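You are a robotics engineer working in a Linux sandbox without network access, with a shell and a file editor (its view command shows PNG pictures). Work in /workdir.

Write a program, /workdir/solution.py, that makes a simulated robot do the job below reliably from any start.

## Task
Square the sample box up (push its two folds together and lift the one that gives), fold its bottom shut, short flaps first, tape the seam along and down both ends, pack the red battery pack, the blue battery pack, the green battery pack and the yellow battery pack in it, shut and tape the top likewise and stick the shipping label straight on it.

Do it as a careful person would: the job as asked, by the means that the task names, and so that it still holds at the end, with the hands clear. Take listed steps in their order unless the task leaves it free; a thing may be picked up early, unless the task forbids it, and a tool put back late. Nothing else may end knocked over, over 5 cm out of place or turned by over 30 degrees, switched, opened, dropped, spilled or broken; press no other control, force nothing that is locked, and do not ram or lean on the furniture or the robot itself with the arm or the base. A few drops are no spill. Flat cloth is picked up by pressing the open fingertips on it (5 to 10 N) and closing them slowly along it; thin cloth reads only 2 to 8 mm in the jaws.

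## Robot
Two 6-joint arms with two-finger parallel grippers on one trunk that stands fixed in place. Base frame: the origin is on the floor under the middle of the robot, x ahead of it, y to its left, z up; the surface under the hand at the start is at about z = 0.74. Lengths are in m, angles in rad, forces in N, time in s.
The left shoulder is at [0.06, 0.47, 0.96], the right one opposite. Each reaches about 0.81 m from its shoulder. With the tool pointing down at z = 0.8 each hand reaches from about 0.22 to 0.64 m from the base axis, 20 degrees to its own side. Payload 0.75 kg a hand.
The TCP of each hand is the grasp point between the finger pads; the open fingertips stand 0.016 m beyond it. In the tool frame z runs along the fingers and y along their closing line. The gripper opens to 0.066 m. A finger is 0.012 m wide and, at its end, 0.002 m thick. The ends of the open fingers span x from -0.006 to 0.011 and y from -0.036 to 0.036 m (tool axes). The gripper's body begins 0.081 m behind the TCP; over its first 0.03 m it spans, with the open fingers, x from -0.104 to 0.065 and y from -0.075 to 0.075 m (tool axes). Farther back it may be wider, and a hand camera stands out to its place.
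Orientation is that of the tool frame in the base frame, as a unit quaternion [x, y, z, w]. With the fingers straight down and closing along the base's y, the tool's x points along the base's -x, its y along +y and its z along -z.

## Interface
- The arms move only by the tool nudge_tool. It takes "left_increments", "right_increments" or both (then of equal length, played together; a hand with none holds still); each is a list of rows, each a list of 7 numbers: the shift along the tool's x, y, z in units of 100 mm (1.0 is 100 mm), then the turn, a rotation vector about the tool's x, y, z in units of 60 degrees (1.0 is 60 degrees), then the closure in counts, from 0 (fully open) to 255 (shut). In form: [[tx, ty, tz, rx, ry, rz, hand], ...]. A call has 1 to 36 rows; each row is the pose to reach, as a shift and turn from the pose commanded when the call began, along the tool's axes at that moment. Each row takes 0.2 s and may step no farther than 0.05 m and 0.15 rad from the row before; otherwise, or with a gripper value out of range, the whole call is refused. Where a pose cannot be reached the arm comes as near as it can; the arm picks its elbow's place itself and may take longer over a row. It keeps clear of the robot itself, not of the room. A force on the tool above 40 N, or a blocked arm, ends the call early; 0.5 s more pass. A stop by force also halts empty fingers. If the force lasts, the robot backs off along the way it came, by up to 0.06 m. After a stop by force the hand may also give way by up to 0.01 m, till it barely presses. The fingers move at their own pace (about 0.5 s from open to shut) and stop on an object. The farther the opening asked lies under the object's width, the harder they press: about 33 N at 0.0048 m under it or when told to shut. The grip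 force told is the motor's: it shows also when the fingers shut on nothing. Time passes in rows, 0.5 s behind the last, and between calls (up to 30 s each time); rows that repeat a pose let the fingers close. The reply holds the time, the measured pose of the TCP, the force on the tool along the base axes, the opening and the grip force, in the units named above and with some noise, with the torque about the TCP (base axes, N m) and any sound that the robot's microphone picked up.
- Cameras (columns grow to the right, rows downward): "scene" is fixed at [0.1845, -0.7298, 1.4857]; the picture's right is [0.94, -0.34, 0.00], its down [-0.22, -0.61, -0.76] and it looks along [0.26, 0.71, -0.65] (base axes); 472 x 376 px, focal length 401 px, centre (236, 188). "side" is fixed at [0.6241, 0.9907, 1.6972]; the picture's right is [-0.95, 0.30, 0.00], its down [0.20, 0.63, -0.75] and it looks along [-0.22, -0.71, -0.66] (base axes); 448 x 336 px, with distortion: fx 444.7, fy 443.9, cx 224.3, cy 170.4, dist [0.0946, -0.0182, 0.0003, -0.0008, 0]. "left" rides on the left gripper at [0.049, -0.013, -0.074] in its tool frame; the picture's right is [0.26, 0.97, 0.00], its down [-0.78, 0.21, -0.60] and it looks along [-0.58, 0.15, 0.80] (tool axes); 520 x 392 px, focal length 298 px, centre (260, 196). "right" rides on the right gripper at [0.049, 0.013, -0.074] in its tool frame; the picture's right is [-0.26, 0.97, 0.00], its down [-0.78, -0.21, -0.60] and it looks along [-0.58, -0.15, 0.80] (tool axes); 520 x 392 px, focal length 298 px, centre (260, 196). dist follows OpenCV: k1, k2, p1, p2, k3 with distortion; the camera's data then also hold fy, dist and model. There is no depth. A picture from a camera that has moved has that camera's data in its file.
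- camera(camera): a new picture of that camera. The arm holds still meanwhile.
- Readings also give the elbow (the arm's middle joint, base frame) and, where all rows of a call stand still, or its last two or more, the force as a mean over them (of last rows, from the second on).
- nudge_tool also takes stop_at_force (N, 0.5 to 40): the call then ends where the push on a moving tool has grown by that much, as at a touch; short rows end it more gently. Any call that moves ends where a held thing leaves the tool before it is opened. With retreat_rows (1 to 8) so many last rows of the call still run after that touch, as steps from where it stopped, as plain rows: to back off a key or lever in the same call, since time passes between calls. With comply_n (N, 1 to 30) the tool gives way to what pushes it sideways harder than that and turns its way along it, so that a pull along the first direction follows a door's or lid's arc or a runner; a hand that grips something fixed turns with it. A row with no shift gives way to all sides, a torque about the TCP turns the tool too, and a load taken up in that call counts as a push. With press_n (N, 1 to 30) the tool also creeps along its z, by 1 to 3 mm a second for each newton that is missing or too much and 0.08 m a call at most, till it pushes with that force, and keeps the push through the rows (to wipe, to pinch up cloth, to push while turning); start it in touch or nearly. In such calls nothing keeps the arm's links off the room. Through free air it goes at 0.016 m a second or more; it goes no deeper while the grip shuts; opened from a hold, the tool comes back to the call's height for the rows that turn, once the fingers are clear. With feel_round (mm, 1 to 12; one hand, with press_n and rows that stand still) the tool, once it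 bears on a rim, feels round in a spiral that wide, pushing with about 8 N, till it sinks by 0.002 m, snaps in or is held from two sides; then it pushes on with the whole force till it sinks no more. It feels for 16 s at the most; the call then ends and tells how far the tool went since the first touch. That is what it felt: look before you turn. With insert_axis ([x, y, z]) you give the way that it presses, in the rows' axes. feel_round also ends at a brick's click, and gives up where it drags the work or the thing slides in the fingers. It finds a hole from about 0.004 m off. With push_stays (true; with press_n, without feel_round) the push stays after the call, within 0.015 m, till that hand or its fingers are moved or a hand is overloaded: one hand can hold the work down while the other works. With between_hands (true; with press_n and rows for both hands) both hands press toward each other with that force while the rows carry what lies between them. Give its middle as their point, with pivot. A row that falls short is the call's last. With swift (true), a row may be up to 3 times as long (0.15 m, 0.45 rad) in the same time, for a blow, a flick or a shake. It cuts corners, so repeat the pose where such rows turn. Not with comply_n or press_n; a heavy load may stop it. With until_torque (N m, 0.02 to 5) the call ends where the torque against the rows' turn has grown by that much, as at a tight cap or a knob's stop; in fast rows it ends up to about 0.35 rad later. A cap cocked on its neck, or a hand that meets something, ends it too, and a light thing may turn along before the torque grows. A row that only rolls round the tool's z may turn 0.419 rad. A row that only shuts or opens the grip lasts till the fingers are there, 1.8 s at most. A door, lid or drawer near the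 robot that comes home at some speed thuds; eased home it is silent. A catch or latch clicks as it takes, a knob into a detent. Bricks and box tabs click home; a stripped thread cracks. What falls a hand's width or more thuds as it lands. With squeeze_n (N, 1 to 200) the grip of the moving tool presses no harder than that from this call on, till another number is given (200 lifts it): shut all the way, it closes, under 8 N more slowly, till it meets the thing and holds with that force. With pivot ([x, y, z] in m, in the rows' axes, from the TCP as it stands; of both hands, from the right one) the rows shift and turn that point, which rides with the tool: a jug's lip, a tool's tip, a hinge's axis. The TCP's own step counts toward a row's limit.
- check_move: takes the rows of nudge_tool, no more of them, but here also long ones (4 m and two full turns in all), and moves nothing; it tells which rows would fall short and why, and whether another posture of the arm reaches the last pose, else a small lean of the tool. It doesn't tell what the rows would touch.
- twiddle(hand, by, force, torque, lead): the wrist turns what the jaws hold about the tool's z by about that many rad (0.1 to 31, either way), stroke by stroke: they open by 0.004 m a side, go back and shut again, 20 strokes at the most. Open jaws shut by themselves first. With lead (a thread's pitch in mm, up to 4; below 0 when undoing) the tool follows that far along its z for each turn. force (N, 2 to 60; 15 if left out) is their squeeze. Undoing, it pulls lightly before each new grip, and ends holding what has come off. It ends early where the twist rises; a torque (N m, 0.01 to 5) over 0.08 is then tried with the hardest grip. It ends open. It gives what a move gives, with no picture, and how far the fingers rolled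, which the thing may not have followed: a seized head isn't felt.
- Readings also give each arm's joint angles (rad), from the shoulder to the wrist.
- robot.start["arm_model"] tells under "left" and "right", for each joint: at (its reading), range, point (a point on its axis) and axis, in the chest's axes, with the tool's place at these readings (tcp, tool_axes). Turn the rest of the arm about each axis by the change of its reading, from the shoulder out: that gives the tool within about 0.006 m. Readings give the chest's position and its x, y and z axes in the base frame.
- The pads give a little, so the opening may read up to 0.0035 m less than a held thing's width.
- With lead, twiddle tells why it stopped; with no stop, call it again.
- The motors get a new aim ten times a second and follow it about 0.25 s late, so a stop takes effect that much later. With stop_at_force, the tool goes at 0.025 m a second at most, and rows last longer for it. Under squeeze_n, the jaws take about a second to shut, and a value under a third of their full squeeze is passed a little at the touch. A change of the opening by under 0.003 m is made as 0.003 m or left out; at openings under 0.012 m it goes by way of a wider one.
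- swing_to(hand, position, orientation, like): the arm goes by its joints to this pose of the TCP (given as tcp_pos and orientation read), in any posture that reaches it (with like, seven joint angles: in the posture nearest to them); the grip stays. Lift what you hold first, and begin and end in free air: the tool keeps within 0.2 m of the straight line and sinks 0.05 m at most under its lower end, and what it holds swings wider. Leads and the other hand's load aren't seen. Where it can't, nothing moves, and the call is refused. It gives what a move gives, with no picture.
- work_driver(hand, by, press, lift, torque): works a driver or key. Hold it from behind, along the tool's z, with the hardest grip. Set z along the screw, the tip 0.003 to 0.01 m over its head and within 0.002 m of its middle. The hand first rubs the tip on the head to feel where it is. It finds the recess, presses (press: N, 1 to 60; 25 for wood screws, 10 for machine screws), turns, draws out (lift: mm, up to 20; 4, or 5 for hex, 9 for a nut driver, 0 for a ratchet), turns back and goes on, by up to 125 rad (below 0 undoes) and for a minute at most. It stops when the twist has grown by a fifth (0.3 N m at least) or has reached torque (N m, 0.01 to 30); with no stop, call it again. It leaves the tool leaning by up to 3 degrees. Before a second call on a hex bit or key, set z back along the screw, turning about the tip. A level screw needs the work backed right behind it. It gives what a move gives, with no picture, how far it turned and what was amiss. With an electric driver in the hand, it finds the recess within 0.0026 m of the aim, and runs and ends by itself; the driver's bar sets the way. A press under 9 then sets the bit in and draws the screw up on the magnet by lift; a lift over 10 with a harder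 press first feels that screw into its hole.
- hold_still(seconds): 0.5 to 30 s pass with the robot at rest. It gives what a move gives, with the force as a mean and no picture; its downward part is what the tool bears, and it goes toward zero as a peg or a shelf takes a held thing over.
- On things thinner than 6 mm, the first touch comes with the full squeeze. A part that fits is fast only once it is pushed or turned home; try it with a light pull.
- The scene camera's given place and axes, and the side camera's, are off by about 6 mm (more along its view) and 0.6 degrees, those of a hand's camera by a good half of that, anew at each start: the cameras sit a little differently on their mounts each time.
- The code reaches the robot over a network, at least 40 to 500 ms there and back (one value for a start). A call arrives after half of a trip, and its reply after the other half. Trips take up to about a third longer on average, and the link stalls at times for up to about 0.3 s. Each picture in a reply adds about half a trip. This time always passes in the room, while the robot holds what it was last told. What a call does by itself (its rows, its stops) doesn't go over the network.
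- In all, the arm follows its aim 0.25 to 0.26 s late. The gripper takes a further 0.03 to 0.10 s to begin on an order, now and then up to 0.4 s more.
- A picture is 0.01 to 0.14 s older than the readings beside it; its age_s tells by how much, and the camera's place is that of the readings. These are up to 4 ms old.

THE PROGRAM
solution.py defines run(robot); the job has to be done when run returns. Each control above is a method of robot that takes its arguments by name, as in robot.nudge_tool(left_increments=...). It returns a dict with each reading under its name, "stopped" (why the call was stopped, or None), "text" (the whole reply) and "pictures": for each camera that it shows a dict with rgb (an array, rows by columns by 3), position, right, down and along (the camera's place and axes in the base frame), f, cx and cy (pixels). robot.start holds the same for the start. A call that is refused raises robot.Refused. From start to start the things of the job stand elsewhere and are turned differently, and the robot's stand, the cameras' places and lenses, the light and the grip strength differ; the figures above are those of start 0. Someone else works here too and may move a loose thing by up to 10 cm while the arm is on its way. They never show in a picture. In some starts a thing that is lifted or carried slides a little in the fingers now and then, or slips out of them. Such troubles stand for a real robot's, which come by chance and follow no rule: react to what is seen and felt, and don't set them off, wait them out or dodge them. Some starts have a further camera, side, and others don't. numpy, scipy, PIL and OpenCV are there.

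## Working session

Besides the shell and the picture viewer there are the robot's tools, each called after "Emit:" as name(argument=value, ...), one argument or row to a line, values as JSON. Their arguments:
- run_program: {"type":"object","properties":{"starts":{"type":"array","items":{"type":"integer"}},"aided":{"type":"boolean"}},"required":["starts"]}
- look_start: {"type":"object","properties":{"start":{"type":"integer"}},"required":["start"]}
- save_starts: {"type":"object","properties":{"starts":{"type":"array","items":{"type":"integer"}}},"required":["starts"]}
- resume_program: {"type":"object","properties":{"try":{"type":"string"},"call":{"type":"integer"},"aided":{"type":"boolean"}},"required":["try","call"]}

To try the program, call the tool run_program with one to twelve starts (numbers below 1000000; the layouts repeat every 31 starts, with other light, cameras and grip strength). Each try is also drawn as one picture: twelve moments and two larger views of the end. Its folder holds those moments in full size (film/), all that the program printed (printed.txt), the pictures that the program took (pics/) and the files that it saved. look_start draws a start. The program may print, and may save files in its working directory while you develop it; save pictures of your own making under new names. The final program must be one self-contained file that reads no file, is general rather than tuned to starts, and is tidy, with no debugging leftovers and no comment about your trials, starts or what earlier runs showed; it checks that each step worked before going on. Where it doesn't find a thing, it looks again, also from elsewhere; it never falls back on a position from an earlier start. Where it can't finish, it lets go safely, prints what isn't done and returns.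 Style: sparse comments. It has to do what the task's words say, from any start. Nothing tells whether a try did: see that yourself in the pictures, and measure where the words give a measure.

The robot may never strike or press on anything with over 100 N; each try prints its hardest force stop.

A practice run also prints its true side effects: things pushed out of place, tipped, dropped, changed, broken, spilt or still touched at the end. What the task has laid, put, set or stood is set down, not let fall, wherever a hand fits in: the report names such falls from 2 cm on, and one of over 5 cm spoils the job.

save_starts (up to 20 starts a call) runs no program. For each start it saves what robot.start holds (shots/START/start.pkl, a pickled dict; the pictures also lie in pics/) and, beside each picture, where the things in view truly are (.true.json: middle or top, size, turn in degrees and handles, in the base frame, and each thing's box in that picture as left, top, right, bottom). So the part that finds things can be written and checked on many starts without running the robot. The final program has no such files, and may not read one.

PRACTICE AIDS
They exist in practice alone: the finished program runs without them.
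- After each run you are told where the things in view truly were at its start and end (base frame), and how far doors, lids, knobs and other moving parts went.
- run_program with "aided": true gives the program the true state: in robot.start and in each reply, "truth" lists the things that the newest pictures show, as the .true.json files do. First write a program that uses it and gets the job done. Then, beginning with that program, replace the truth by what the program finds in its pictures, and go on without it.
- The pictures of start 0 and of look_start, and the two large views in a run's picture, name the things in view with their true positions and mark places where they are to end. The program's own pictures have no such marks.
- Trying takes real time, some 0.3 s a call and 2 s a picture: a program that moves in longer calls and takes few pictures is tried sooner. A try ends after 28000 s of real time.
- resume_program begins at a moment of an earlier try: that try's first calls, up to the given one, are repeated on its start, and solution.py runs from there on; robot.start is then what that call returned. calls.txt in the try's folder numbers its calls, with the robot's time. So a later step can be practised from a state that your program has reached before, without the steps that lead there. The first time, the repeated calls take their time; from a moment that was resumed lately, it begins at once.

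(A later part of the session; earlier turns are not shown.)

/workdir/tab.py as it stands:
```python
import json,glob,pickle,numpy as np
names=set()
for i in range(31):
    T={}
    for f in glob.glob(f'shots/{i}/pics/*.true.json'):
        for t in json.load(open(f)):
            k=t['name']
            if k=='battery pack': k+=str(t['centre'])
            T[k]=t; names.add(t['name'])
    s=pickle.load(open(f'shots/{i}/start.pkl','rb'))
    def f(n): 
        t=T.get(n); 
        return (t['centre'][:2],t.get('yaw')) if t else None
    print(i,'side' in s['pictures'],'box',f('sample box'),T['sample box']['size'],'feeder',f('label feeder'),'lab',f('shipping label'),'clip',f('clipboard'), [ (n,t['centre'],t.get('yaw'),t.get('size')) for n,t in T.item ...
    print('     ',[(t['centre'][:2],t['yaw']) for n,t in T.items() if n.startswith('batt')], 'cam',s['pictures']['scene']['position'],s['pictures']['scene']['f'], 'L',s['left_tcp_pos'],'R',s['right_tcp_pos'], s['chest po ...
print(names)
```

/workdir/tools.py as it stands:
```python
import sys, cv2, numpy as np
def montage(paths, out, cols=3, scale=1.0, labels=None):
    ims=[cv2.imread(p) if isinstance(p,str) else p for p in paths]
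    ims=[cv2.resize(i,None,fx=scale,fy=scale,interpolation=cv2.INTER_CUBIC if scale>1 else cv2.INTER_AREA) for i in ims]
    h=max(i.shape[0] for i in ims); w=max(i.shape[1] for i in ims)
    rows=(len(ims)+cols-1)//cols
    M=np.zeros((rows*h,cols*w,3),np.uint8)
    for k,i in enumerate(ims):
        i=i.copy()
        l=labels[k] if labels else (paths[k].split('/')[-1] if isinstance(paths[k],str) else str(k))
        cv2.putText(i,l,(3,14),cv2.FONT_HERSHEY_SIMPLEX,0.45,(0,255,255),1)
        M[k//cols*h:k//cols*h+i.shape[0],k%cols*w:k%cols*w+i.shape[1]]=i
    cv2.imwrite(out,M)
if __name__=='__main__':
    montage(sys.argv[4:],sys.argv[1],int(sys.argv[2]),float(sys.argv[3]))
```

```bash
cd /workdir && head -c 600 shots/0/pics/000_scene.true.json; python3 -c "
import json
d=json.load(open('shots/0/pics/000_scene.true.json')); print(); print([ (k, v if k!='things' else '') for k,v in d.items()])"; sed -i "s/json.load(open(f)):/json.load(open(f))['things']:/" tab.py; python3 tab.py
```

```text
{"time_s": 0.0, "things": [{"name": "sample box", "centre": [0.406, -0.097, 0.742], "size": [0.22, 0.091, 0.004], "yaw": -71.0, "tilt": 0, "foot_top_z": [0.74, 0.743]}, {"name": "battery pack", "centre": [0.334, 0.134, 0.75], "size": [0.108, 0.051, 0.02], "yaw": 167.0, "tilt": 0, "foot_top_z": [0.74, 0.76], "box": [161, 174, 201, 194]}, {"name": "sample box inside", "top": [0.368, -0.11, 0.818], "size": [0.208, 0.138], "yaw": -71.0}, {"name": "battery pack", "centre": [0.301, 0.311, 0.75], "size": [0.108, 0.051, 0.02], "yaw": -67.0, "tilt": 0, "foot_top_z": [0.74, 0.76], "box": [140, 139, 174,
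[('time_s', 0.0), ('things', '')]
0 True box ([0.406, -0.097], -71.0) [0.22, 0.091, 0.004] feeder ([0.633, 0.2], -85.0) lab ([0.607, 0.198], -85.0) clip ([0.5, 0.375], -88.0) []
      [([0.334, 0.134], 167.0), ([0.301, 0.311], -67.0), ([0.473, 0.112], 18.0), ([0.46, 0.237], 10.0)] cam [ 0.1845 -0.7298  1.4857] 400.6 L [0.3536, 0.223, 1.0435] R [0.2782, -0.0768, 1.0567] [0.0, 0.0001, 0.9599]
1 True box ([0.313, -0.187], -83.0) [0.22, 0.091, 0.004] feeder None lab ([0.609, 0.091], -85.0) clip None []
      [([0.352, 0.01], 156.0), ([0.304, 0.142], 105.0), ([0.484, 0.069], -78.0), ([0.626, -0.135], -81.0)] cam [ 0.1544 -0.8305  1.3801] 395.4 L [0.34, 0.0957, 1.0245] R [0.3539, -0.2213, 1.0186] [-0.0, 0.0001, 0.9601]
2 True box ([0.442, -0.087], -77.0) [0.22, 0.091, 0.004] feeder None lab ([0.659, 0.116], -81.0) clip ([0.55, 0.325], -88.0) []
      [([0.373, 0.113], 2.0), ([0.353, 0.271], -150.0), ([0.508, 0.081], -1.0), ([0.518, 0.185], -10.0)] cam [-1.0000e-04  9.6910e-01  1.5801e+00] 516.5 L [0.3112, 0.1678, 1.0481] R [0.3366, -0.1041, 1.0168] [0.0, 0.0001, 0.9601]
3 True box ([0.366, -0.163], -94.0) [0.22, 0.091, 0.004] feeder None lab ([0.614, 0.097], -81.0) clip None []
      [([0.392, 0.041], 8.0), ([0.345, 0.118], 179.0), ([0.517, 0.099], -83.0), ([0.59, -0.07], 100.0)] cam [ 0.213  -0.8692  1.407 ] 437.7 L [0.3305, 0.1258, 1.0074] R [0.3718, -0.189, 0.9732] [0.0001, 0.0, 0.96]
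4 True box ([0.355, -0.174], -64.0) [0.22, 0.091, 0.004] feeder None lab ([0.613, 0.048], -90.0) clip None []
      [([0.302, 0.03], 76.0), ([0.311, 0.222], 86.0), ([0.433, 0.02], -46.0), ([0.504, 0.126], -6.0)] cam [ 0.0725 -0.9881  1.746 ] 516.5 L [0.327, 0.1341, 1.0006] R [0.3762, -0.1806, 0.9919] [-0.0001, 0.0, 0.96]
5 True box ([0.492, -0.083], -98.0) [0.22, 0.091, 0.004] feeder None lab ([0.6, 0.119], -89.0) clip ([0.5, 0.375], -88.0) []
      [([0.354, 0.109], -11.0), ([0.34, 0.229], 91.0), ([0.474, 0.12], 104.0), ([0.5, 0.24], -4.0)] cam [ 0.2667 -0.5976  1.5762] 428.3 L [0.4105, 0.2785, 1.0311] R [0.3349, -0.1102, 1.0257] [-0.0, -0.0, 0.9598]
6 True box ([0.4, -0.166], -93.0) [0.22, 0.091, 0.004] feeder None lab ([0.606, 0.028], -83.0) clip None []
      [([0.352, -0.003], -9.0), ([0.31, 0.143], 118.0), ([0.593, -0.112], 71.0), ([0.455, 0.087], -164.0)] cam [ 0.0433 -1.0898  1.6929] 516.5 L [0.282, 0.0646, 1.0628] R [0.3196, -0.1506, 1.0646] [0.0002, 0.0, 0.96]
7 True box ([0.33, -0.153], -81.0) [0.22, 0.091, 0.004] feeder None lab ([0.611, 0.032], -70.0) clip None []
      [([0.333, 0.025], 17.0), ([0.332, 0.121], 7.0), ([0.469, 0.024], 8.0), ([0.462, 0.12], -9.0)] cam [ 0.3317 -0.8021  1.554 ] 440.4 L [0.3268, 0.1347, 0.9914] R [0.3805, -0.1693, 0.9866] [-0.0, 0.0001, 0.9597]
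8 True box ([0.405, -0.115], -90.0) [0.22, 0.091, 0.004] feeder ([0.636, 0.12], -90.0) lab ([0.61, 0.12], -90.0) clip ([0.5, 0.325], -88.0) []
      [([0.359, 0.061], -55.0), ([0.302, 0.235], 106.0), ([0.575, -0.011], 95.0), ([0.441, 0.173], 178.0)] cam [ 0.168  -0.915   1.8407] 516.5 L [0.3517, 0.2264, 0.9998] R [0.2773, -0.0786, 1.0438] [0.0001, 0.0, 0.96]
9 True box ([0.455, -0.115], -90.0) [0.22, 0.091, 0.004] feeder None lab ([0.66, 0.12], -90.0) clip None []
      [([0.385, 0.075], 2.0), ([0.354, 0.212], 32.0), ([0.53, 0.08], -1.0), ([0.536, 0.174], 138.0)] cam [ 0.3679 -0.7339  1.5479] 432.0 L [0.3216, 0.1483, 1.0296] R [0.3299, -0.125, 1.0524] [0.0001, -0.0, 0.9601]Traceback (most recent call last):
  File "/workdir/tab.py", line 14, in <module>
    print(i,'side' in s['pictures'],'box',f('sample box'),T['sample box']['size'],'feeder',f('label feeder'),'lab',f('shipping label'),'clip',f('clipboard'), [ (n,t['centre'],t.get('yaw'),t.get('size')) for n,t in T.items() if 'tape' in n or 'gun' in n or 'disp' in n])
                                                          ~^^^^^^^^^^^^^^
KeyError: 'sample box'
```

```bash
cd /workdir && sed -i "s/T\['sample box'\]\['size'\],//" tab.py; python3 tab.py | tail -43; python3 -c "
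from tools import *
montage([f'shots/{i}/pics/000_scene.png' for i in range(12,31)],'v/b.png',5,0.85,[str(i) for i in range(12,31)])"
```

```text
10 True box None feeder ([0.626, -0.048], -77.0) lab ([0.6, -0.054], -77.0) clip ([0.5, 0.175], -88.0) []
      [([0.319, -0.06], -1.0), ([0.294, 0.108], -94.0), ([0.473, -0.075], 0.0), ([0.415, 0.043], -175.0)] cam [ 0.2667 -0.7821  1.6156] 429.6 L [0.3404, 0.0946, 1.0223] R [0.3799, -0.3098, 1.0341] [0.0001, 0.0002, 0.96]
11 True box ([0.315, -0.154], -93.0) feeder ([0.586, 0.139], -70.0) lab ([0.562, 0.13], -70.0) clip None []
      [([0.324, 0.073], -158.0), ([0.319, 0.192], 10.0), ([0.441, 0.086], -77.0), ([0.571, -0.013], -128.0)] cam [ 0.2257 -0.809   1.4008] 402.3 L [0.395, 0.1326, 0.9694] R [0.371, -0.191, 0.9883] [0.0001, 0.0001, 0.9601]
12 True box ([0.408, -0.306], -65.0) feeder None lab ([0.631, -0.097], -94.0) clip None []
      [([0.335, -0.041], 8.0), ([0.331, 0.11], 81.0), ([0.506, -0.107], -6.0), ([0.514, -0.003], -33.0)] cam [-0.2359  0.3077  1.3745] 516.5 L [0.351, 0.0281, 0.9894] R [0.3784, -0.355, 0.9905] [0.0001, -0.0001, 0.96]
13 True box ([0.396, -0.294], -105.0) feeder None lab ([0.601, -0.091], -99.0) clip None []
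      [([0.336, -0.096], 14.0), ([0.308, 0.028], 114.0), ([0.484, -0.093], -7.0), ([0.474, 0.034], -6.0)] cam [ 0.1939 -0.8543  1.5391] 433.2 L [0.3509, 0.037, 1.0273] R [0.41, -0.3793, 0.9869] [0.0, -0.0001, 0.9601]
14 True box ([0.517, -0.193], -102.0) feeder None lab ([0.61, 0.029], -65.0) clip ([0.5, 0.275], -88.0) []
      [([0.377, 0.0], 82.0), ([0.308, 0.135], 60.0), ([0.481, 0.006], -1.0), ([0.446, 0.111], 10.0)] cam [ 0.2823 -0.7843  1.5593] 434.6 L [0.3265, 0.1341, 1.0038] R [0.3556, -0.2177, 0.9855] [-0.0, -0.0, 0.96]
15 True box ([0.489, -0.193], -79.0) feeder None lab ([0.618, 0.092], -79.0) clip ([0.5, 0.275], -88.0) []
      [([0.332, 0.027], 4.0), ([0.327, 0.141], -8.0), ([0.485, 0.017], 104.0), ([0.494, 0.123], 6.0)] cam [ 0.28   -0.8176  1.4738] 443.8 L [0.3296, 0.1298, 1.0495] R [0.3268, -0.1326, 0.9874] [-0.0001, 0.0001, 0.96]
16 True box None feeder ([0.616, 0.066], -90.0) lab ([0.59, 0.066], -90.0) clip ([0.5, 0.275], -88.0) []
      [([0.333, 0.008], 3.0), ([0.302, -0.135], -64.0), ([0.467, 0.024], 4.0), ([0.473, 0.109], 8.0)] cam [ 0.1386 -1.1176  1.6832] 516.5 L [0.3391, 0.0994, 1.0282] R [0.3715, -0.1905, 0.9876] [0.0001, -0.0001, 0.9599]
17 True box ([0.409, -0.066], -87.0) feeder None lab ([0.634, 0.095], -88.0) clip ([0.5, 0.325], -88.0) []
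      [([0.412, 0.116], -28.0), ([0.297, 0.239], -73.0), ([0.619, -0.056], 66.0), ([0.525, 0.123], 87.0)] cam [ 0.2204 -0.8043  1.4679] 471.2 L [0.3833, 0.1655, 0.9755] R [0.3238, -0.1413, 1.0218] [0.0, 0.0001, 0.96]
18 True box ([0.393, -0.201], -59.0) feeder None lab ([0.598, 0.052], -103.0) clip ([0.5, 0.275], -88.0) []
      [([0.338, 0.024], -135.0), ([0.311, 0.188], 0.0), ([0.607, -0.145], -97.0), ([0.476, 0.1], -1.0)] cam [ 0.17   -0.6607  1.6109] 389.0 L [0.2741, 0.0947, 1.0674] R [0.3116, -0.1668, 1.0665] [0.0001, -0.0, 0.9601]
19 True box ([0.459, -0.135], -88.0) feeder None lab ([0.601, 0.139], -74.0) clip None []
      [([0.347, 0.04], 0.0), ([0.318, 0.154], -126.0), ([0.48, 0.08], -1.0), ([0.448, 0.156], -9.0)] cam [ 0.0343 -0.7918  1.3387] 392.5 L [0.3825, 0.1673, 0.9773] R [0.3794, -0.173, 0.9813] [-0.0, -0.0001, 0.9601]
20 True box ([0.33, -0.176], -76.0) feeder None lab ([0.631, 0.1], -95.0) clip ([0.5, 0.275], -88.0) []
      [([0.336, 0.002], -6.0), ([0.328, 0.111], 144.0), ([0.614, -0.125], 41.0), ([0.47, 0.116], -21.0)] cam [ 0.1298 -0.756   1.5296] 393.2 L [0.3291, 0.1304, 1.0359] R [0.3225, -0.145, 1.0603] [-0.0002, 0.0001, 0.9599]
21 True box None feeder None lab ([0.617, 0.112], -88.0) clip None []
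      [([0.324, 0.007], -153.0), ([0.33, 0.115], 0.0), ([0.611, -0.076], 58.0), ([0.469, 0.044], -171.0)] cam [ 0.1232 -0.8348  1.4118] 462.0 L [0.3315, 0.1225, 1.0292] R [0.3688, -0.1951, 1.0142] [-0.0, 0.0001, 0.96]
22 True box ([0.455, -0.115], -90.0) feeder None lab ([0.66, 0.12], -90.0) clip ([0.55, 0.325], -88.0) []
      [([0.345, 0.037], 5.0), ([0.38, 0.17], -3.0), ([0.486, 0.078], -18.0), ([0.525, 0.175], 4.0)] cam [ 0.2361 -1.0331  1.7289] 516.5 L [0.3879, 0.1532, 0.9469] R [0.3262, -0.1355, 1.011] [0.0, -0.0, 0.96]
23 True box ([0.412, -0.223], -85.0) feeder None lab ([0.575, -0.09], -68.0) clip None []
      [([0.336, -0.042], 148.0), ([0.325, 0.076], 17.0), ([0.47, -0.025], 85.0), ([0.49, 0.087], -6.0)] cam [ 0.1359 -1.1379  1.6842] 516.5 L [0.3503, 0.0396, 1.0003] R [0.461, -0.3453, 1.0094] [-0.0, 0.0, 0.96]
24 True box ([0.427, -0.09], -67.0) feeder ([0.641, 0.183], -85.0) lab ([0.615, 0.181], -85.0) clip ([0.5, 0.375], -88.0) []
      [([0.304, 0.099], 2.0), ([0.343, 0.187], -8.0), ([0.472, 0.143], -3.0), ([0.493, 0.233], -15.0)] cam [ 0.1786 -0.6045  1.6061] 398.5 L [0.3932, 0.2231, 1.0282] R [0.2847, -0.0453, 1.0487] [0.0, 0.0, 0.9599]
25 True box ([0.44, -0.113], -68.0) feeder None lab ([0.613, 0.084], -90.0) clip ([0.5, 0.325], -88.0) []
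      [([0.326, 0.105], -4.0), ([0.306, 0.211], 68.0), ([0.456, 0.074], -14.0), ([0.488, 0.178], 18.0)] cam [ 0.1359 -0.7076  1.5433] 394.5 L [0.3544, 0.2227, 1.0752] R [0.3233, -0.1435, 1.0612] [0.0, 0.0001, 0.96]
26 True box ([0.397, -0.19], -103.0) feeder None lab ([0.595, 0.091], -88.0) clip None []
      [([0.598, -0.078], -54.0), ([0.341, 0.122], 17.0), ([0.391, 0.002], -160.0), ([0.475, 0.091], -1.0)] cam [ 0.2502 -0.7641  1.5097] 403.5 L [0.3409, 0.091, 0.9992] R [0.3584, -0.2138, 1.0038] [0.0001, -0.0001, 0.9598]
27 True box ([0.455, -0.115], -90.0) feeder None lab ([0.66, 0.12], -90.0) clip ([0.55, 0.325], -88.0) []
      [([0.381, 0.045], -11.0), ([0.329, 0.157], -63.0), ([0.543, 0.096], 172.0), ([0.525, 0.175], 4.0)] cam [ 0.2996 -0.67    1.6138] 403.0 L [0.3716, 0.1907, 1.0189] R [0.3384, -0.0951, 0.9854] [0.0001, -0.0, 0.9599]
28 True box ([0.537, -0.166], -84.0) feeder None lab ([0.676, 0.158], -93.0) clip None []
      [([0.374, 0.011], 162.0), ([0.343, 0.245], -102.0), ([0.511, 0.04], -27.0), ([0.458, 0.169], 20.0)] cam [0.3335 0.6926 1.4198] 404.0 L [0.3107, 0.1706, 1.0593] R [0.3774, -0.1766, 0.9833] [-0.0001, 0.0, 0.96]
29 True box ([0.405, -0.115], -90.0) feeder None lab ([0.61, 0.12], -90.0) clip None []
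      [([0.394, 0.072], 158.0), ([0.33, 0.17], -3.0), ([0.595, -0.026], 79.0), ([0.475, 0.175], 4.0)] cam [ 0.3172 -0.7886  1.4734] 434.9 L [0.3703, 0.194, 1.0285] R [0.322, -0.1437, 1.0085] [0.0001, -0.0001, 0.9599]
30 True box None feeder None lab ([0.688, 0.256], -89.0) clip ([0.55, 0.425], -88.0) []
      [([0.341, 0.128], 3.0), ([0.349, 0.231], 17.0), ([0.568, 0.156], -24.0), ([0.485, 0.272], 26.0)] cam [ 0.1574 -0.6596  1.4436] 397.0 L [0.3503, 0.2859, 0.9811] R [0.346, -0.0642, 1.0134] [0.0001, 0.0001, 0.9599]
{'sample box back top flap', 'sample box front bottom flap', 'sample box', 'label feeder', 'sample box right bottom flap', 'sample box inside', 'shipping label', 'sample box left bottom flap', 'sample box back bottom flap', 'sample box back wall', 'sample box left top flap', 'sample box right wall', 'battery pack', 'sample box right top flap', 'clipboard', 'sample box front top flap', 'sample box left wall'}
```

View /workdir/v/b.png

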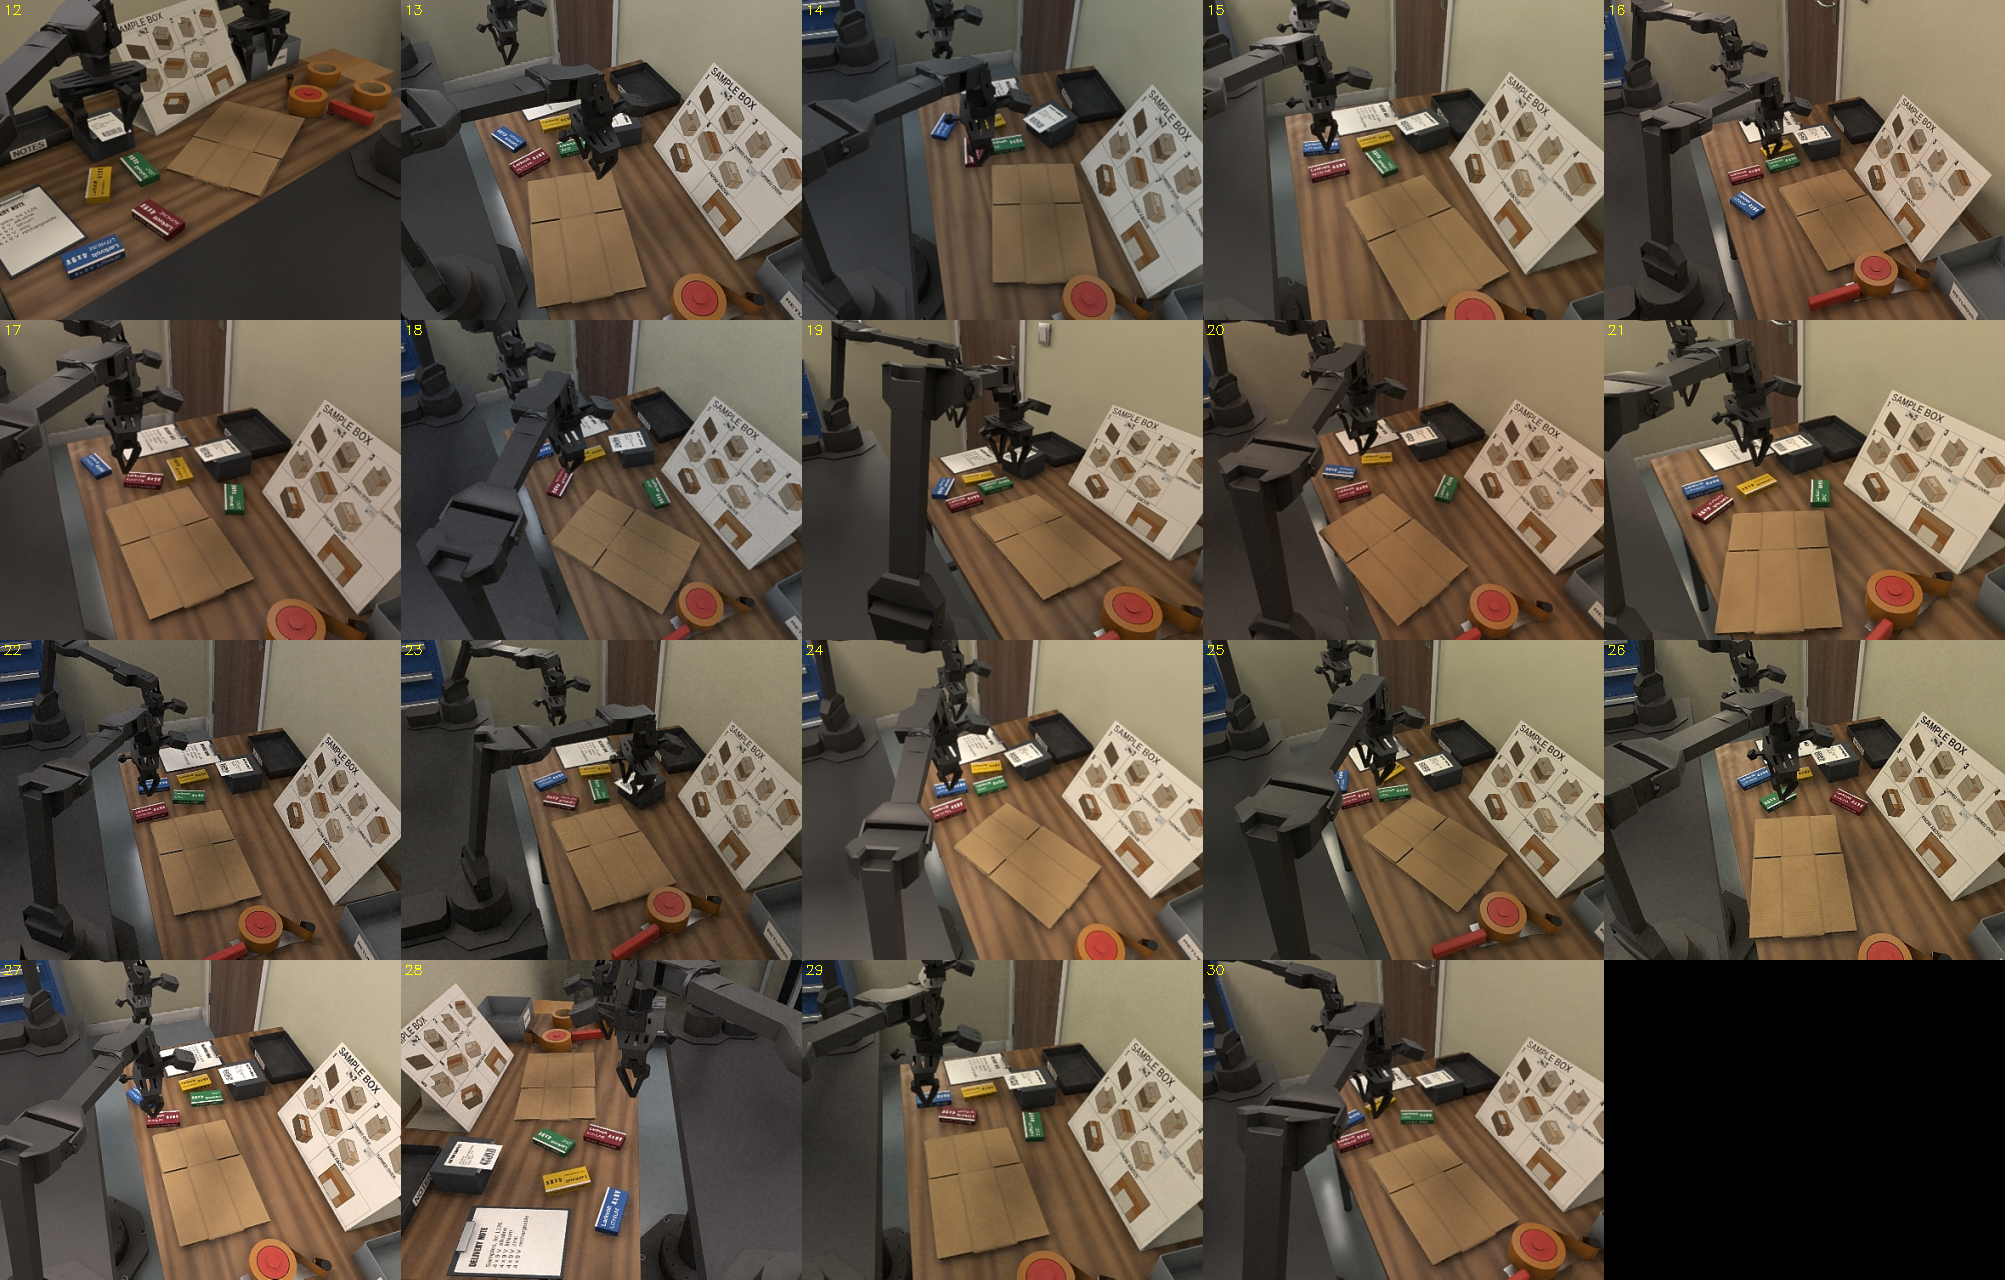

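```bash
cd /workdir && cat > solution.py <<'EOF'
import numpy as np, pickle, time
from scipy.spatial.transform import Rotation as Rot

def frame(z, y):
    z=np.array(z,float); z/=np.linalg.norm(z)
    y=np.array(y,float); y-=z*(y@z); y/=np.linalg.norm(y)
    return np.column_stack([np.cross(y,z),y,z])

def run(robot):
    print(dir(robot))
    s=robot.start
    cmd={h:[np.array(s[h+'_tcp_pos']),Rot.from_quat(s[h+'_orientation']).as_matrix()] for h in('left','right')}
    def move(h,p,R,g=0):
        p0,R0=cmd[h]; p=np.array(p)
        d=R0.T@(p-p0); rv=Rot.from_matrix(R0.T@R).as_rotvec()
        n=int(max(1,np.ceil(np.linalg.norm(d)/0.035),np.ceil(np.linalg.norm(rv)/0.12)))
        rows=[list(d*10*k/n)+list(rv/(np.pi/3)*k/n)+[g] for k in range(1,n+1)]
        rows=[[float(x) for x in r] for r in rows]
        t=time.time()
        try: print(robot.check_move(**{h+'_increments':rows})['text'])
        except Exception as e: print('check',e)
        r=robot.nudge_tool(**{h+'_increments':rows})
        cmd[h]=[p,R]
        print('>>>',h,p,Rot.from_matrix(R).as_quat().round(3),time.time()-t); print(r['text']); print(r.keys(), r['pictures'].keys())
        return r
    def look(h):
        t=time.time(); r=robot.camera(camera=h); print('cam',time.time()-t, r.keys(), r['text']); return r
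    D=frame([0,0,-1],[0,1,0])
    move('right',[0.35,-0.50,1.0],frame([-0.3,0,-1],[0,1,0])); look('right')
    move('right',[0.42,-0.50,0.9],frame([-0.3,0,-1],[0,1,0])); look('right')
    move('right',[0.55,-0.50,0.88],frame([-0.3,0,-1],[0,1,0])); look('right')
    move('right',[0.55,-0.2,0.98],frame([0.3,0,-1],[0,1,0])); look('right')
    move('right',[0.62,-0.2,1.0],frame([0.6,0,-1],[0,1,0])); look('right')
    move('left',[0.55,0.2,0.9],frame([0.0,0,-1],[0,1,0])); look('left')
    move('left',[0.48,0.2,0.86],frame([0.8,0,-1],[0,1,0])); look('left')
    look('scene'); look('side')
EOF
```

```text
(no output)
```

Emit:
run_program(
  starts=[0],
  aided=true,
)

```text
start 0: the program ran to its end; ended at 27 s after 23 calls; force stops 0; side effects: none; picture: runs/003_start0/film.png
truly, at the start (base frame, m): sample box middle [0.406, -0.097, 0.742], turned -71.0 degrees; battery pack middle [0.334, 0.134, 0.75], turned 167.0 degrees; sample box inside top [0.368, -0.11, 0.818], turned -71.0 degrees; battery pack middle [0.301, 0.311, 0.75], turned -67.0 degrees; battery pack middle [0.473, 0.112, 0.75], turned 18.0 degrees; battery pack middle [0.46, 0.237, 0.75], turned 10.0 degrees; shipping label middle [0.607, 0.198, 0.815], turned -85.0 degrees; sample box left bottom flap middle [0.319, -0.09, 0.748], turned to 0.0 degrees (shut 90.0, open 0.0); sample box front bottom flap middle [0.327, -0.124, 0.742], turned to 0.0 degrees (shut 90.0, open 0.0); sample box left wall middle [0.395, -0.064, 0.748], turned to 2.0 degrees (shut 90.0, open 0.0); sample box left top flap middle [0.47, -0.038, 0.748], turned to 0.0 degrees (shut 90.0, open 0.0); clipboard middle [0.5, 0.375, 0.746], turned -88.0 degrees; sample box back bottom flap middle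 [0.375, -0.266, 0.751], turned to 0.0 degrees (shut 90.0, open 0.0); sample box front top flap middle [0.485, -0.07, 0.742], turned to 0.0 degrees (shut 90.0, open 0.0); sample box back wall middle [0.454, -0.239, 0.751], turned to 178.0 degrees (shut 90.0, open 0.0); label feeder middle [0.633, 0.2, 0.777], turned -85.0 degrees
truly, at the end (base frame, m): battery pack middle [0.334, 0.134, 0.75], turned 167.0 degrees; sample box inside top [0.368, -0.11, 0.818], turned -71.0 degrees; battery pack middle [0.301, 0.311, 0.75], turned -67.0 degrees; battery pack middle [0.473, 0.112, 0.75], turned 18.0 degrees; battery pack middle [0.46, 0.237, 0.75], turned 10.0 degrees; shipping label middle [0.607, 0.198, 0.815], turned -85.0 degrees; label feeder middle [0.633, 0.2, 0.777], turned -85.0 degrees; clipboard middle [0.5, 0.375, 0.746], turned -88.0 degrees; leaflet middle [0.787, -0.214, 0.873], turned -91.0 degrees; sample box back top flap middle [0.534, -0.212, 0.751], turned to 0.0 degrees (shut 90.0, open 0.0); sample box left top flap middle [0.47, -0.038, 0.748], turned to 0.0 degrees (shut 90.0, open 0.0); sample box back wall middle [0.454, -0.239, 0.751], turned to 178.0 degrees (shut 90.0, open 0.0); sample box front top flap middle [0.485, -0.07, 0.742], turned to 0.0 degrees (shut 90.0, open 0.0); sample box left wall middle [0.395, -0.064, 0.748], turned to 2.0 degrees (shut 90.0, open 0.0); sample box back bottom flap middle [0.375, -0.266, 0.751], turned to 0.0 degrees (shut 90.0, open 0.0); sample box left bottom flap middle [0.319, -0.09, 0.748], turned to 0.0 degrees (shut 90.0, open 0.0)
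truly, parts that move: sample box left bottom flap turns from 90 (shut) to 0 (open) degrees: 0 at the start, 0 to 0 on the way, 0 at the end; sample box front bottom flap turns from 90 (shut) to 0 (open) degrees: 0 at the start, 0 to 0 on the way, 0 at the end; sample box left wall turns from 90 (shut) to 0 (open) degrees: 2 at the start, 2 to 2 on the way, 2 at the end; sample box left top flap turns from 90 (shut) to 0 (open) degrees: 0 at the start, 0 to 0 on the way, 0 at the end; sample box back bottom flap turns from 90 (shut) to 0 (open) degrees: 0 at the start, 0 to 0 on the way, 0 at the end; sample box front top flap turns from 90 (shut) to 0 (open) degrees: 0 at the start, 0 to 0 on the way, 0 at the end; sample box back wall turns from 90 (shut) to 0 (open) degrees: 178 at the start, 178 to 178 on the way, 178 at the end; sample box back top flap turns from 90 (shut) to 0 (open) degrees: 0 at the start, 0 to 0 on the way, 0 at the end
_torque: [-0.01, 0.1, 0.02]
right_width: 0.066
right_grasp_force: 0.0
right_joint angles: [0.534, 0.653, 0.0, 0.888, -0.272, 1.148, 0.581]
right_elbow: [0.258, -0.353, 1.1621]
left joints allow a turn about the tool's z of: [3.491, -2.443]
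chest position: [0.0, 0.0001, 0.9599]
chest axes: [[1.0, 0.0, 0.0], [0.0, 1.0, 0.0], [0.0, 0.0, 1.0]]
dict_keys(['stopped', 'text', 'time', 'left_tcp_pos', 'left_orientation', 'left_wrist_force', 'left_wrist_torque', 'left_width', 'left_grasp_force', 'left_joint angles', 'left_elbow', 'right_tcp_pos', 'right_orientation', 'right_wrist_force', 'right_wrist_torque', 'right_width', 'right_grasp_force', 'right_joint angles', 'right_elbow', "left joints allow a turn about the tool's z of", 'chest position', 'chest axes', 'truth', 'pictures']) dict_keys([])
cam 0.8544025421142578 dict_keys(['stopped', 'text', 'taken', 'truth', 'pictures']) taken
every row is in reach
>>> left [0.48 0.2  0.86] [0.    0.944 0.    0.331] 1.286214828491211
time: 24.5
left_tcp_pos: [0.4819, 0.2017, 0.8535]
left_orientation: [-0.003, 0.946, 0.005, 0.324]
left_wrist_force: [2.6, -0.9, -0.6]
left_wrist_torque: [0.0, -0.02, 0.01]
left_width: 0.066
left_grasp_force: 0.0
left_joint angles: [0.735, 0.424, 0.0, 1.866, -0.949, 0.543, 1.497]
left_elbow: [0.192, 0.351, 1.209]
right_tcp_pos: [0.6163, -0.1987, 0.9983]
right_orientation: [-0.003, 0.965, 0.005, 0.26]
right_wrist_force: [-3.9, -2.6, -0.7]
right_wrist_torque: [-0.01, 0.05, 0.03]
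right_width: 0.066
right_grasp_force: 0.1
right_joint angles: [0.532, 0.654, 0.0, 0.887, -0.272, 1.147, 0.581]
right_elbow: [0.258, -0.353, 1.1621]
left joints allow a turn about the tool's z of: [4.538, -1.571]
chest position: [0.0, 0.0001, 0.9599]
chest axes: [[1.0, 0.0, 0.0], [0.0, 1.0, 0.0], [0.0, 0.0, 1.0]]
dict_keys(['stopped', 'text', 'time', 'left_tcp_pos', 'left_orientation', 'left_wrist_force', 'left_wrist_torque', 'left_width', 'left_grasp_force', 'left_joint angles', 'left_elbow', 'right_tcp_pos', 'right_orientation', 'right_wrist_force', 'right_wrist_torque', 'right_width', 'right_grasp_force', 'right_joint angles', 'right_elbow', "left joints allow a turn about the tool's z of", 'chest position', 'chest axes', 'truth', 'pictures']) dict_keys([])
cam 0.6328227519989014 dict_keys(['stopped', 'text', 'taken', 'truth', 'pictures']) taken
cam 0.760404109954834 dict_keys(['stopped', 'text', 'taken', 'truth', 'pictures']) taken
cam 0.8496572971343994 dict_keys(['stopped', 'text', 'taken', 'truth', 'pictures']) taken
```

```bash
cd /workdir && ls runs/003_start0 runs/003_start0/*; head -70 runs/003_start0/printed.txt; cat runs/003_start0/calls.txt | cut -c1-200 | head -30; python3 tools.py v/a.png 2 2 $(ls runs/003_start0/pics/*right.png | tail -5 | head -4)
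```

```text
runs/003_start0/calls.txt
runs/003_start0/film.png
runs/003_start0/printed.txt
runs/003_start0/solution.py

runs/003_start0:
calls.txt
film
film.png
pics
printed.txt
solution.py

runs/003_start0/film:
00_0s.png
01_5s.png
02_5s.png
03_11s.png
04_11s.png
05_16s.png
06_16s.png
07_21s.png
08_21s.png
09_26s.png
10_26s.png
11_27s.png

runs/003_start0/pics:
000_left.json
000_left.png
000_right.json
000_right.png
000_scene.json
000_scene.png
000_side.json
000_side.png
003_right.json
003_right.png
007_right.json
007_right.png
010_right.json
010_right.png
014_right.json
014_right.png
018_right.json
018_right.png
022_left.json
022_left.png
025_left.json
025_left.png
026_scene.json
026_scene.png
027_side.json
027_side.png
['Refused', '__class__', '__delattr__', '__dict__', '__dir__', '__doc__', '__eq__', '__firstlineno__', '__format__', '__ge__', '__getattr__', '__getattribute__', '__getstate__', '__gt__', '__hash__', '__init__', '__init_subclass__', '__le__', '__lt__', '__module__', '__ne__', '__new__', '__reduce__', '__reduce_ex__', '__repr__', '__setattr__', '__sizeof__', '__static_attributes__', '__str__', '__subclasshook__', '__weakref__', '_answer', '_n', 'start']
every row is in reach
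>>> right [ 0.35 -0.5   1.  ] [ 0.     0.989  0.    -0.145] 1.810556173324585
time: 3.9
left_tcp_pos: [0.3536, 0.223, 1.0435]
left_orientation: [0.0, 1.0, 0.006, -0.008]
left_wrist_force: [-0.4, 0.2, 0.8]
left_wrist_torque: [-0.02, -0.04, 0.01]
left_width: 0.066
left_grasp_force: 0.0
left_joint angles: [0.698, 0.096, 0.0, 1.508, 0.002, 1.559, 0.696]
left_elbow: [0.127, 0.4129, 1.2531]
right_tcp_pos: [0.3465, -0.4989, 0.9957]
right_orientation: [0.002, 0.989, 0.012, -0.149]
right_wrist_force: [-2.0, 0.6, -1.5]
right_wrist_torque: [0.0, 0.0, -0.05]
right_width: 0.066
right_grasp_force: 0.1
right_joint angles: [-0.098, -0.012, 0.0, 1.833, -0.003, 1.621, -0.094]
right_elbow: [0.1161, -0.4749, 1.2611]
right joints allow a turn about the tool's z of: [3.142, -2.967]
chest position: [0.0, 0.0001, 0.9599]
chest axes: [[1.0, 0.0, 0.0], [0.0, 1.0, 0.0], [0.0, 0.0, 1.0]]
dict_keys(['stopped', 'text', 'time', 'left_tcp_pos', 'left_orientation', 'left_wrist_force', 'left_wrist_torque', 'left_width', 'left_grasp_force', 'left_joint angles', 'left_elbow', 'right_tcp_pos', 'right_orientation', 'right_wrist_force', 'right_wrist_torque', 'right_width', 'right_grasp_force', 'right_joint angles', 'right_elbow', "right joints allow a turn about the tool's z of", 'chest position', 'chest axes', 'truth', 'pictures']) dict_keys([])
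cam 1.2678260803222656 dict_keys(['stopped', 'text', 'taken', 'truth', 'pictures']) taken
every row is in reach
>>> right [ 0.42 -0.5   0.9 ] [ 0.     0.989  0.    -0.145] 1.2458531856536865
time: 7.1
left_tcp_pos: [0.3536, 0.2231, 1.0435]
left_orientation: [0.0, 1.0, 0.006, -0.008]
left_wrist_force: [0.3, 0.4, -0.3]
left_wrist_torque: [0.0, -0.02, 0.0]
left_width: 0.066
left_grasp_force: 0.0
left_joint angles: [0.698, 0.096, 0.0, 1.508, 0.002, 1.559, 0.696]
left_elbow: [0.127, 0.4129, 1.2531]
right_tcp_pos: [0.4148, -0.5002, 0.8974]
right_orientation: [-0.002, 0.988, 0.011, -0.152]
right_wrist_force: [-2.6, 0.1, -1.0]
right_wrist_torque: [0.01, 0.07, 0.01]
right_width: 0.066
right_grasp_force: 0.1
right_joint angles: [-0.082, 0.318, 0.0, 1.735, -0.003, 1.396, -0.086]
right_elbow: [0.21, -0.482, 1.2268]
right joints allow a turn about the tool's z of: [3.142, -2.967]
chest position: [0.0, 0.0001, 0.9599]
chest axes: [[1.0, 0.0, 0.0], [0.0, 1.0, 0.0], [0.0, 0.0, 1.0]]
dict_keys(['stopped', 'text', 'time', 'left_tcp_pos', 'left_orientation', 'left_wrist_force', 'left_wrist_torque', 'left_width', 'left_grasp_force', 'left_joint angles', 'left_elbow', 'right_tcp_pos', 'right_orientation', 'right_wrist_force', 'right_wrist_torque', 'right_width', 'right_grasp_force', 'right_joint angles', 'right_elbow', "right joints allow a turn about the tool's z of", 'chest position', 'chest axes', 'truth', 'pictures']) dict_keys([])
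cam 0.6529545783996582 dict_keys(['stopped', 'text', 'taken', 'truth', 'pictures']) taken
every row is in reach
>>> right [ 0.55 -0.5   0.88] [ 0.     0.989  0.    -0.145] 1.0989408493041992
time: 10.1
left_tcp_pos: [0.3536, 0.2231, 1.0434]
left_orientation: [0.0, 1.0, 0.006, -0.009]
left_wrist_force: [-0.2, 0.4, 0.0]
left_wrist_torque: [0.01, -0.04, 0.01]
left_width: 0.066
left_grasp_force: 0.0
left_joint angles: [0.698, 0.096, 0.0, 1.508, 0.002, 1.559, 0.696]
left_elbow: [0.127, 0.4129, 1.2531]
right_tcp_pos: [0.5473, -0.5011, 0.8754]
right_orientation: [-0.002, 0.988, 0.011, -0.152]
right_wrist_force: [-4.2, -0.2, -0.6]
right_wrist_torque: [-0.02, 0.02, 0.03]
right_width: 0.066
right_grasp_force: 0.0
right_joint angles: [-0.065, 0.791, 0.0, 0.99, 0.002, 1.667, -0.068]
right_elbow: [0.3148, -0.4861, 1.129]
right joints allow a turn about the tool's z of: [2.967, -2.967]
chest position: [0.0, 0.0001, 0.9599]
1 0.3 s check_move
2 3.9 s nudge_tool
3 4.5 s camera
4 5.2 s check_move
5 7.1 s nudge_tool
6 7.6 s camera
7 8.3 s check_move
8 10.1 s nudge_tool
9 10.6 s camera
10 11.4 s check_move
11 14.4 s nudge_tool
12 14.9 s camera
13 15.7 s check_move
14 17.3 s nudge_tool
15 17.8 s camera
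16 18.6 s check_move
17 21.0 s nudge_tool
18 21.5 s camera
19 22.2 s check_move
20 24.5 s nudge_tool
21 25.1 s camera
22 25.9 s camera
23 26.7 s camera
```

View /workdir/v/a.png

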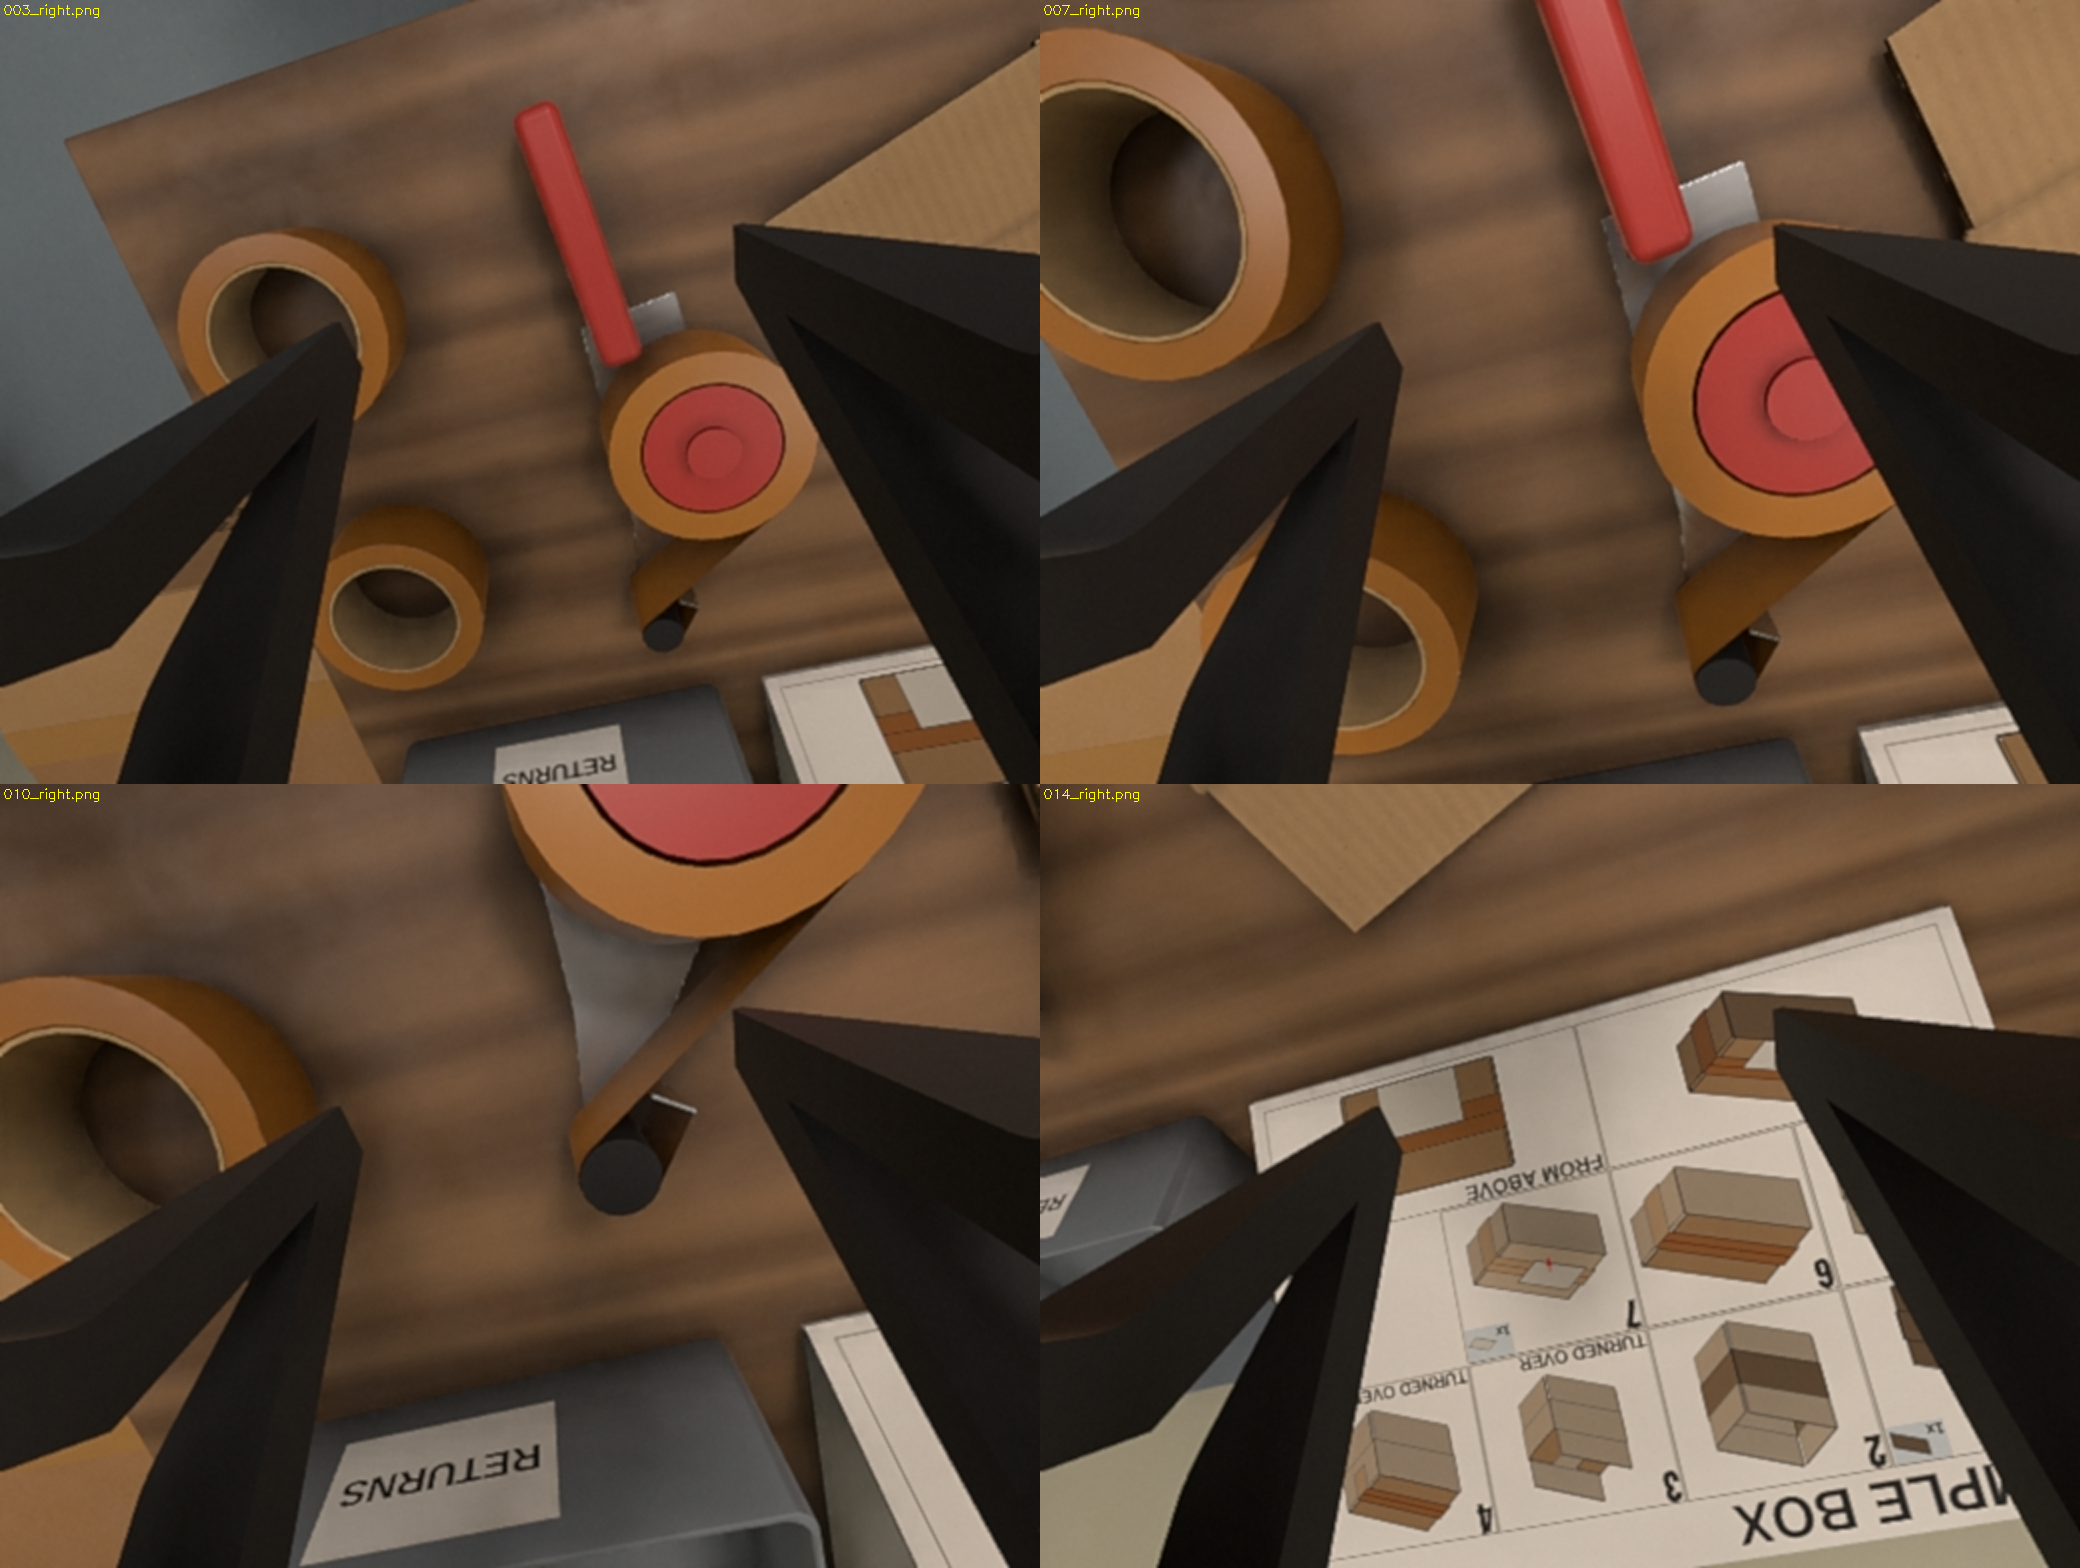

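```bash
cd /workdir && python3 - <<'EOF'
from tools import *
P='runs/003_start0/pics/'
a=cv2.imread(P+'018_right.png')[::-1,::-1]
montage([a,P+'022_left.png',P+'025_left.png',P+'027_side.png'],'v/a.png',2,2)
EOF
```

```text
(no output)
```

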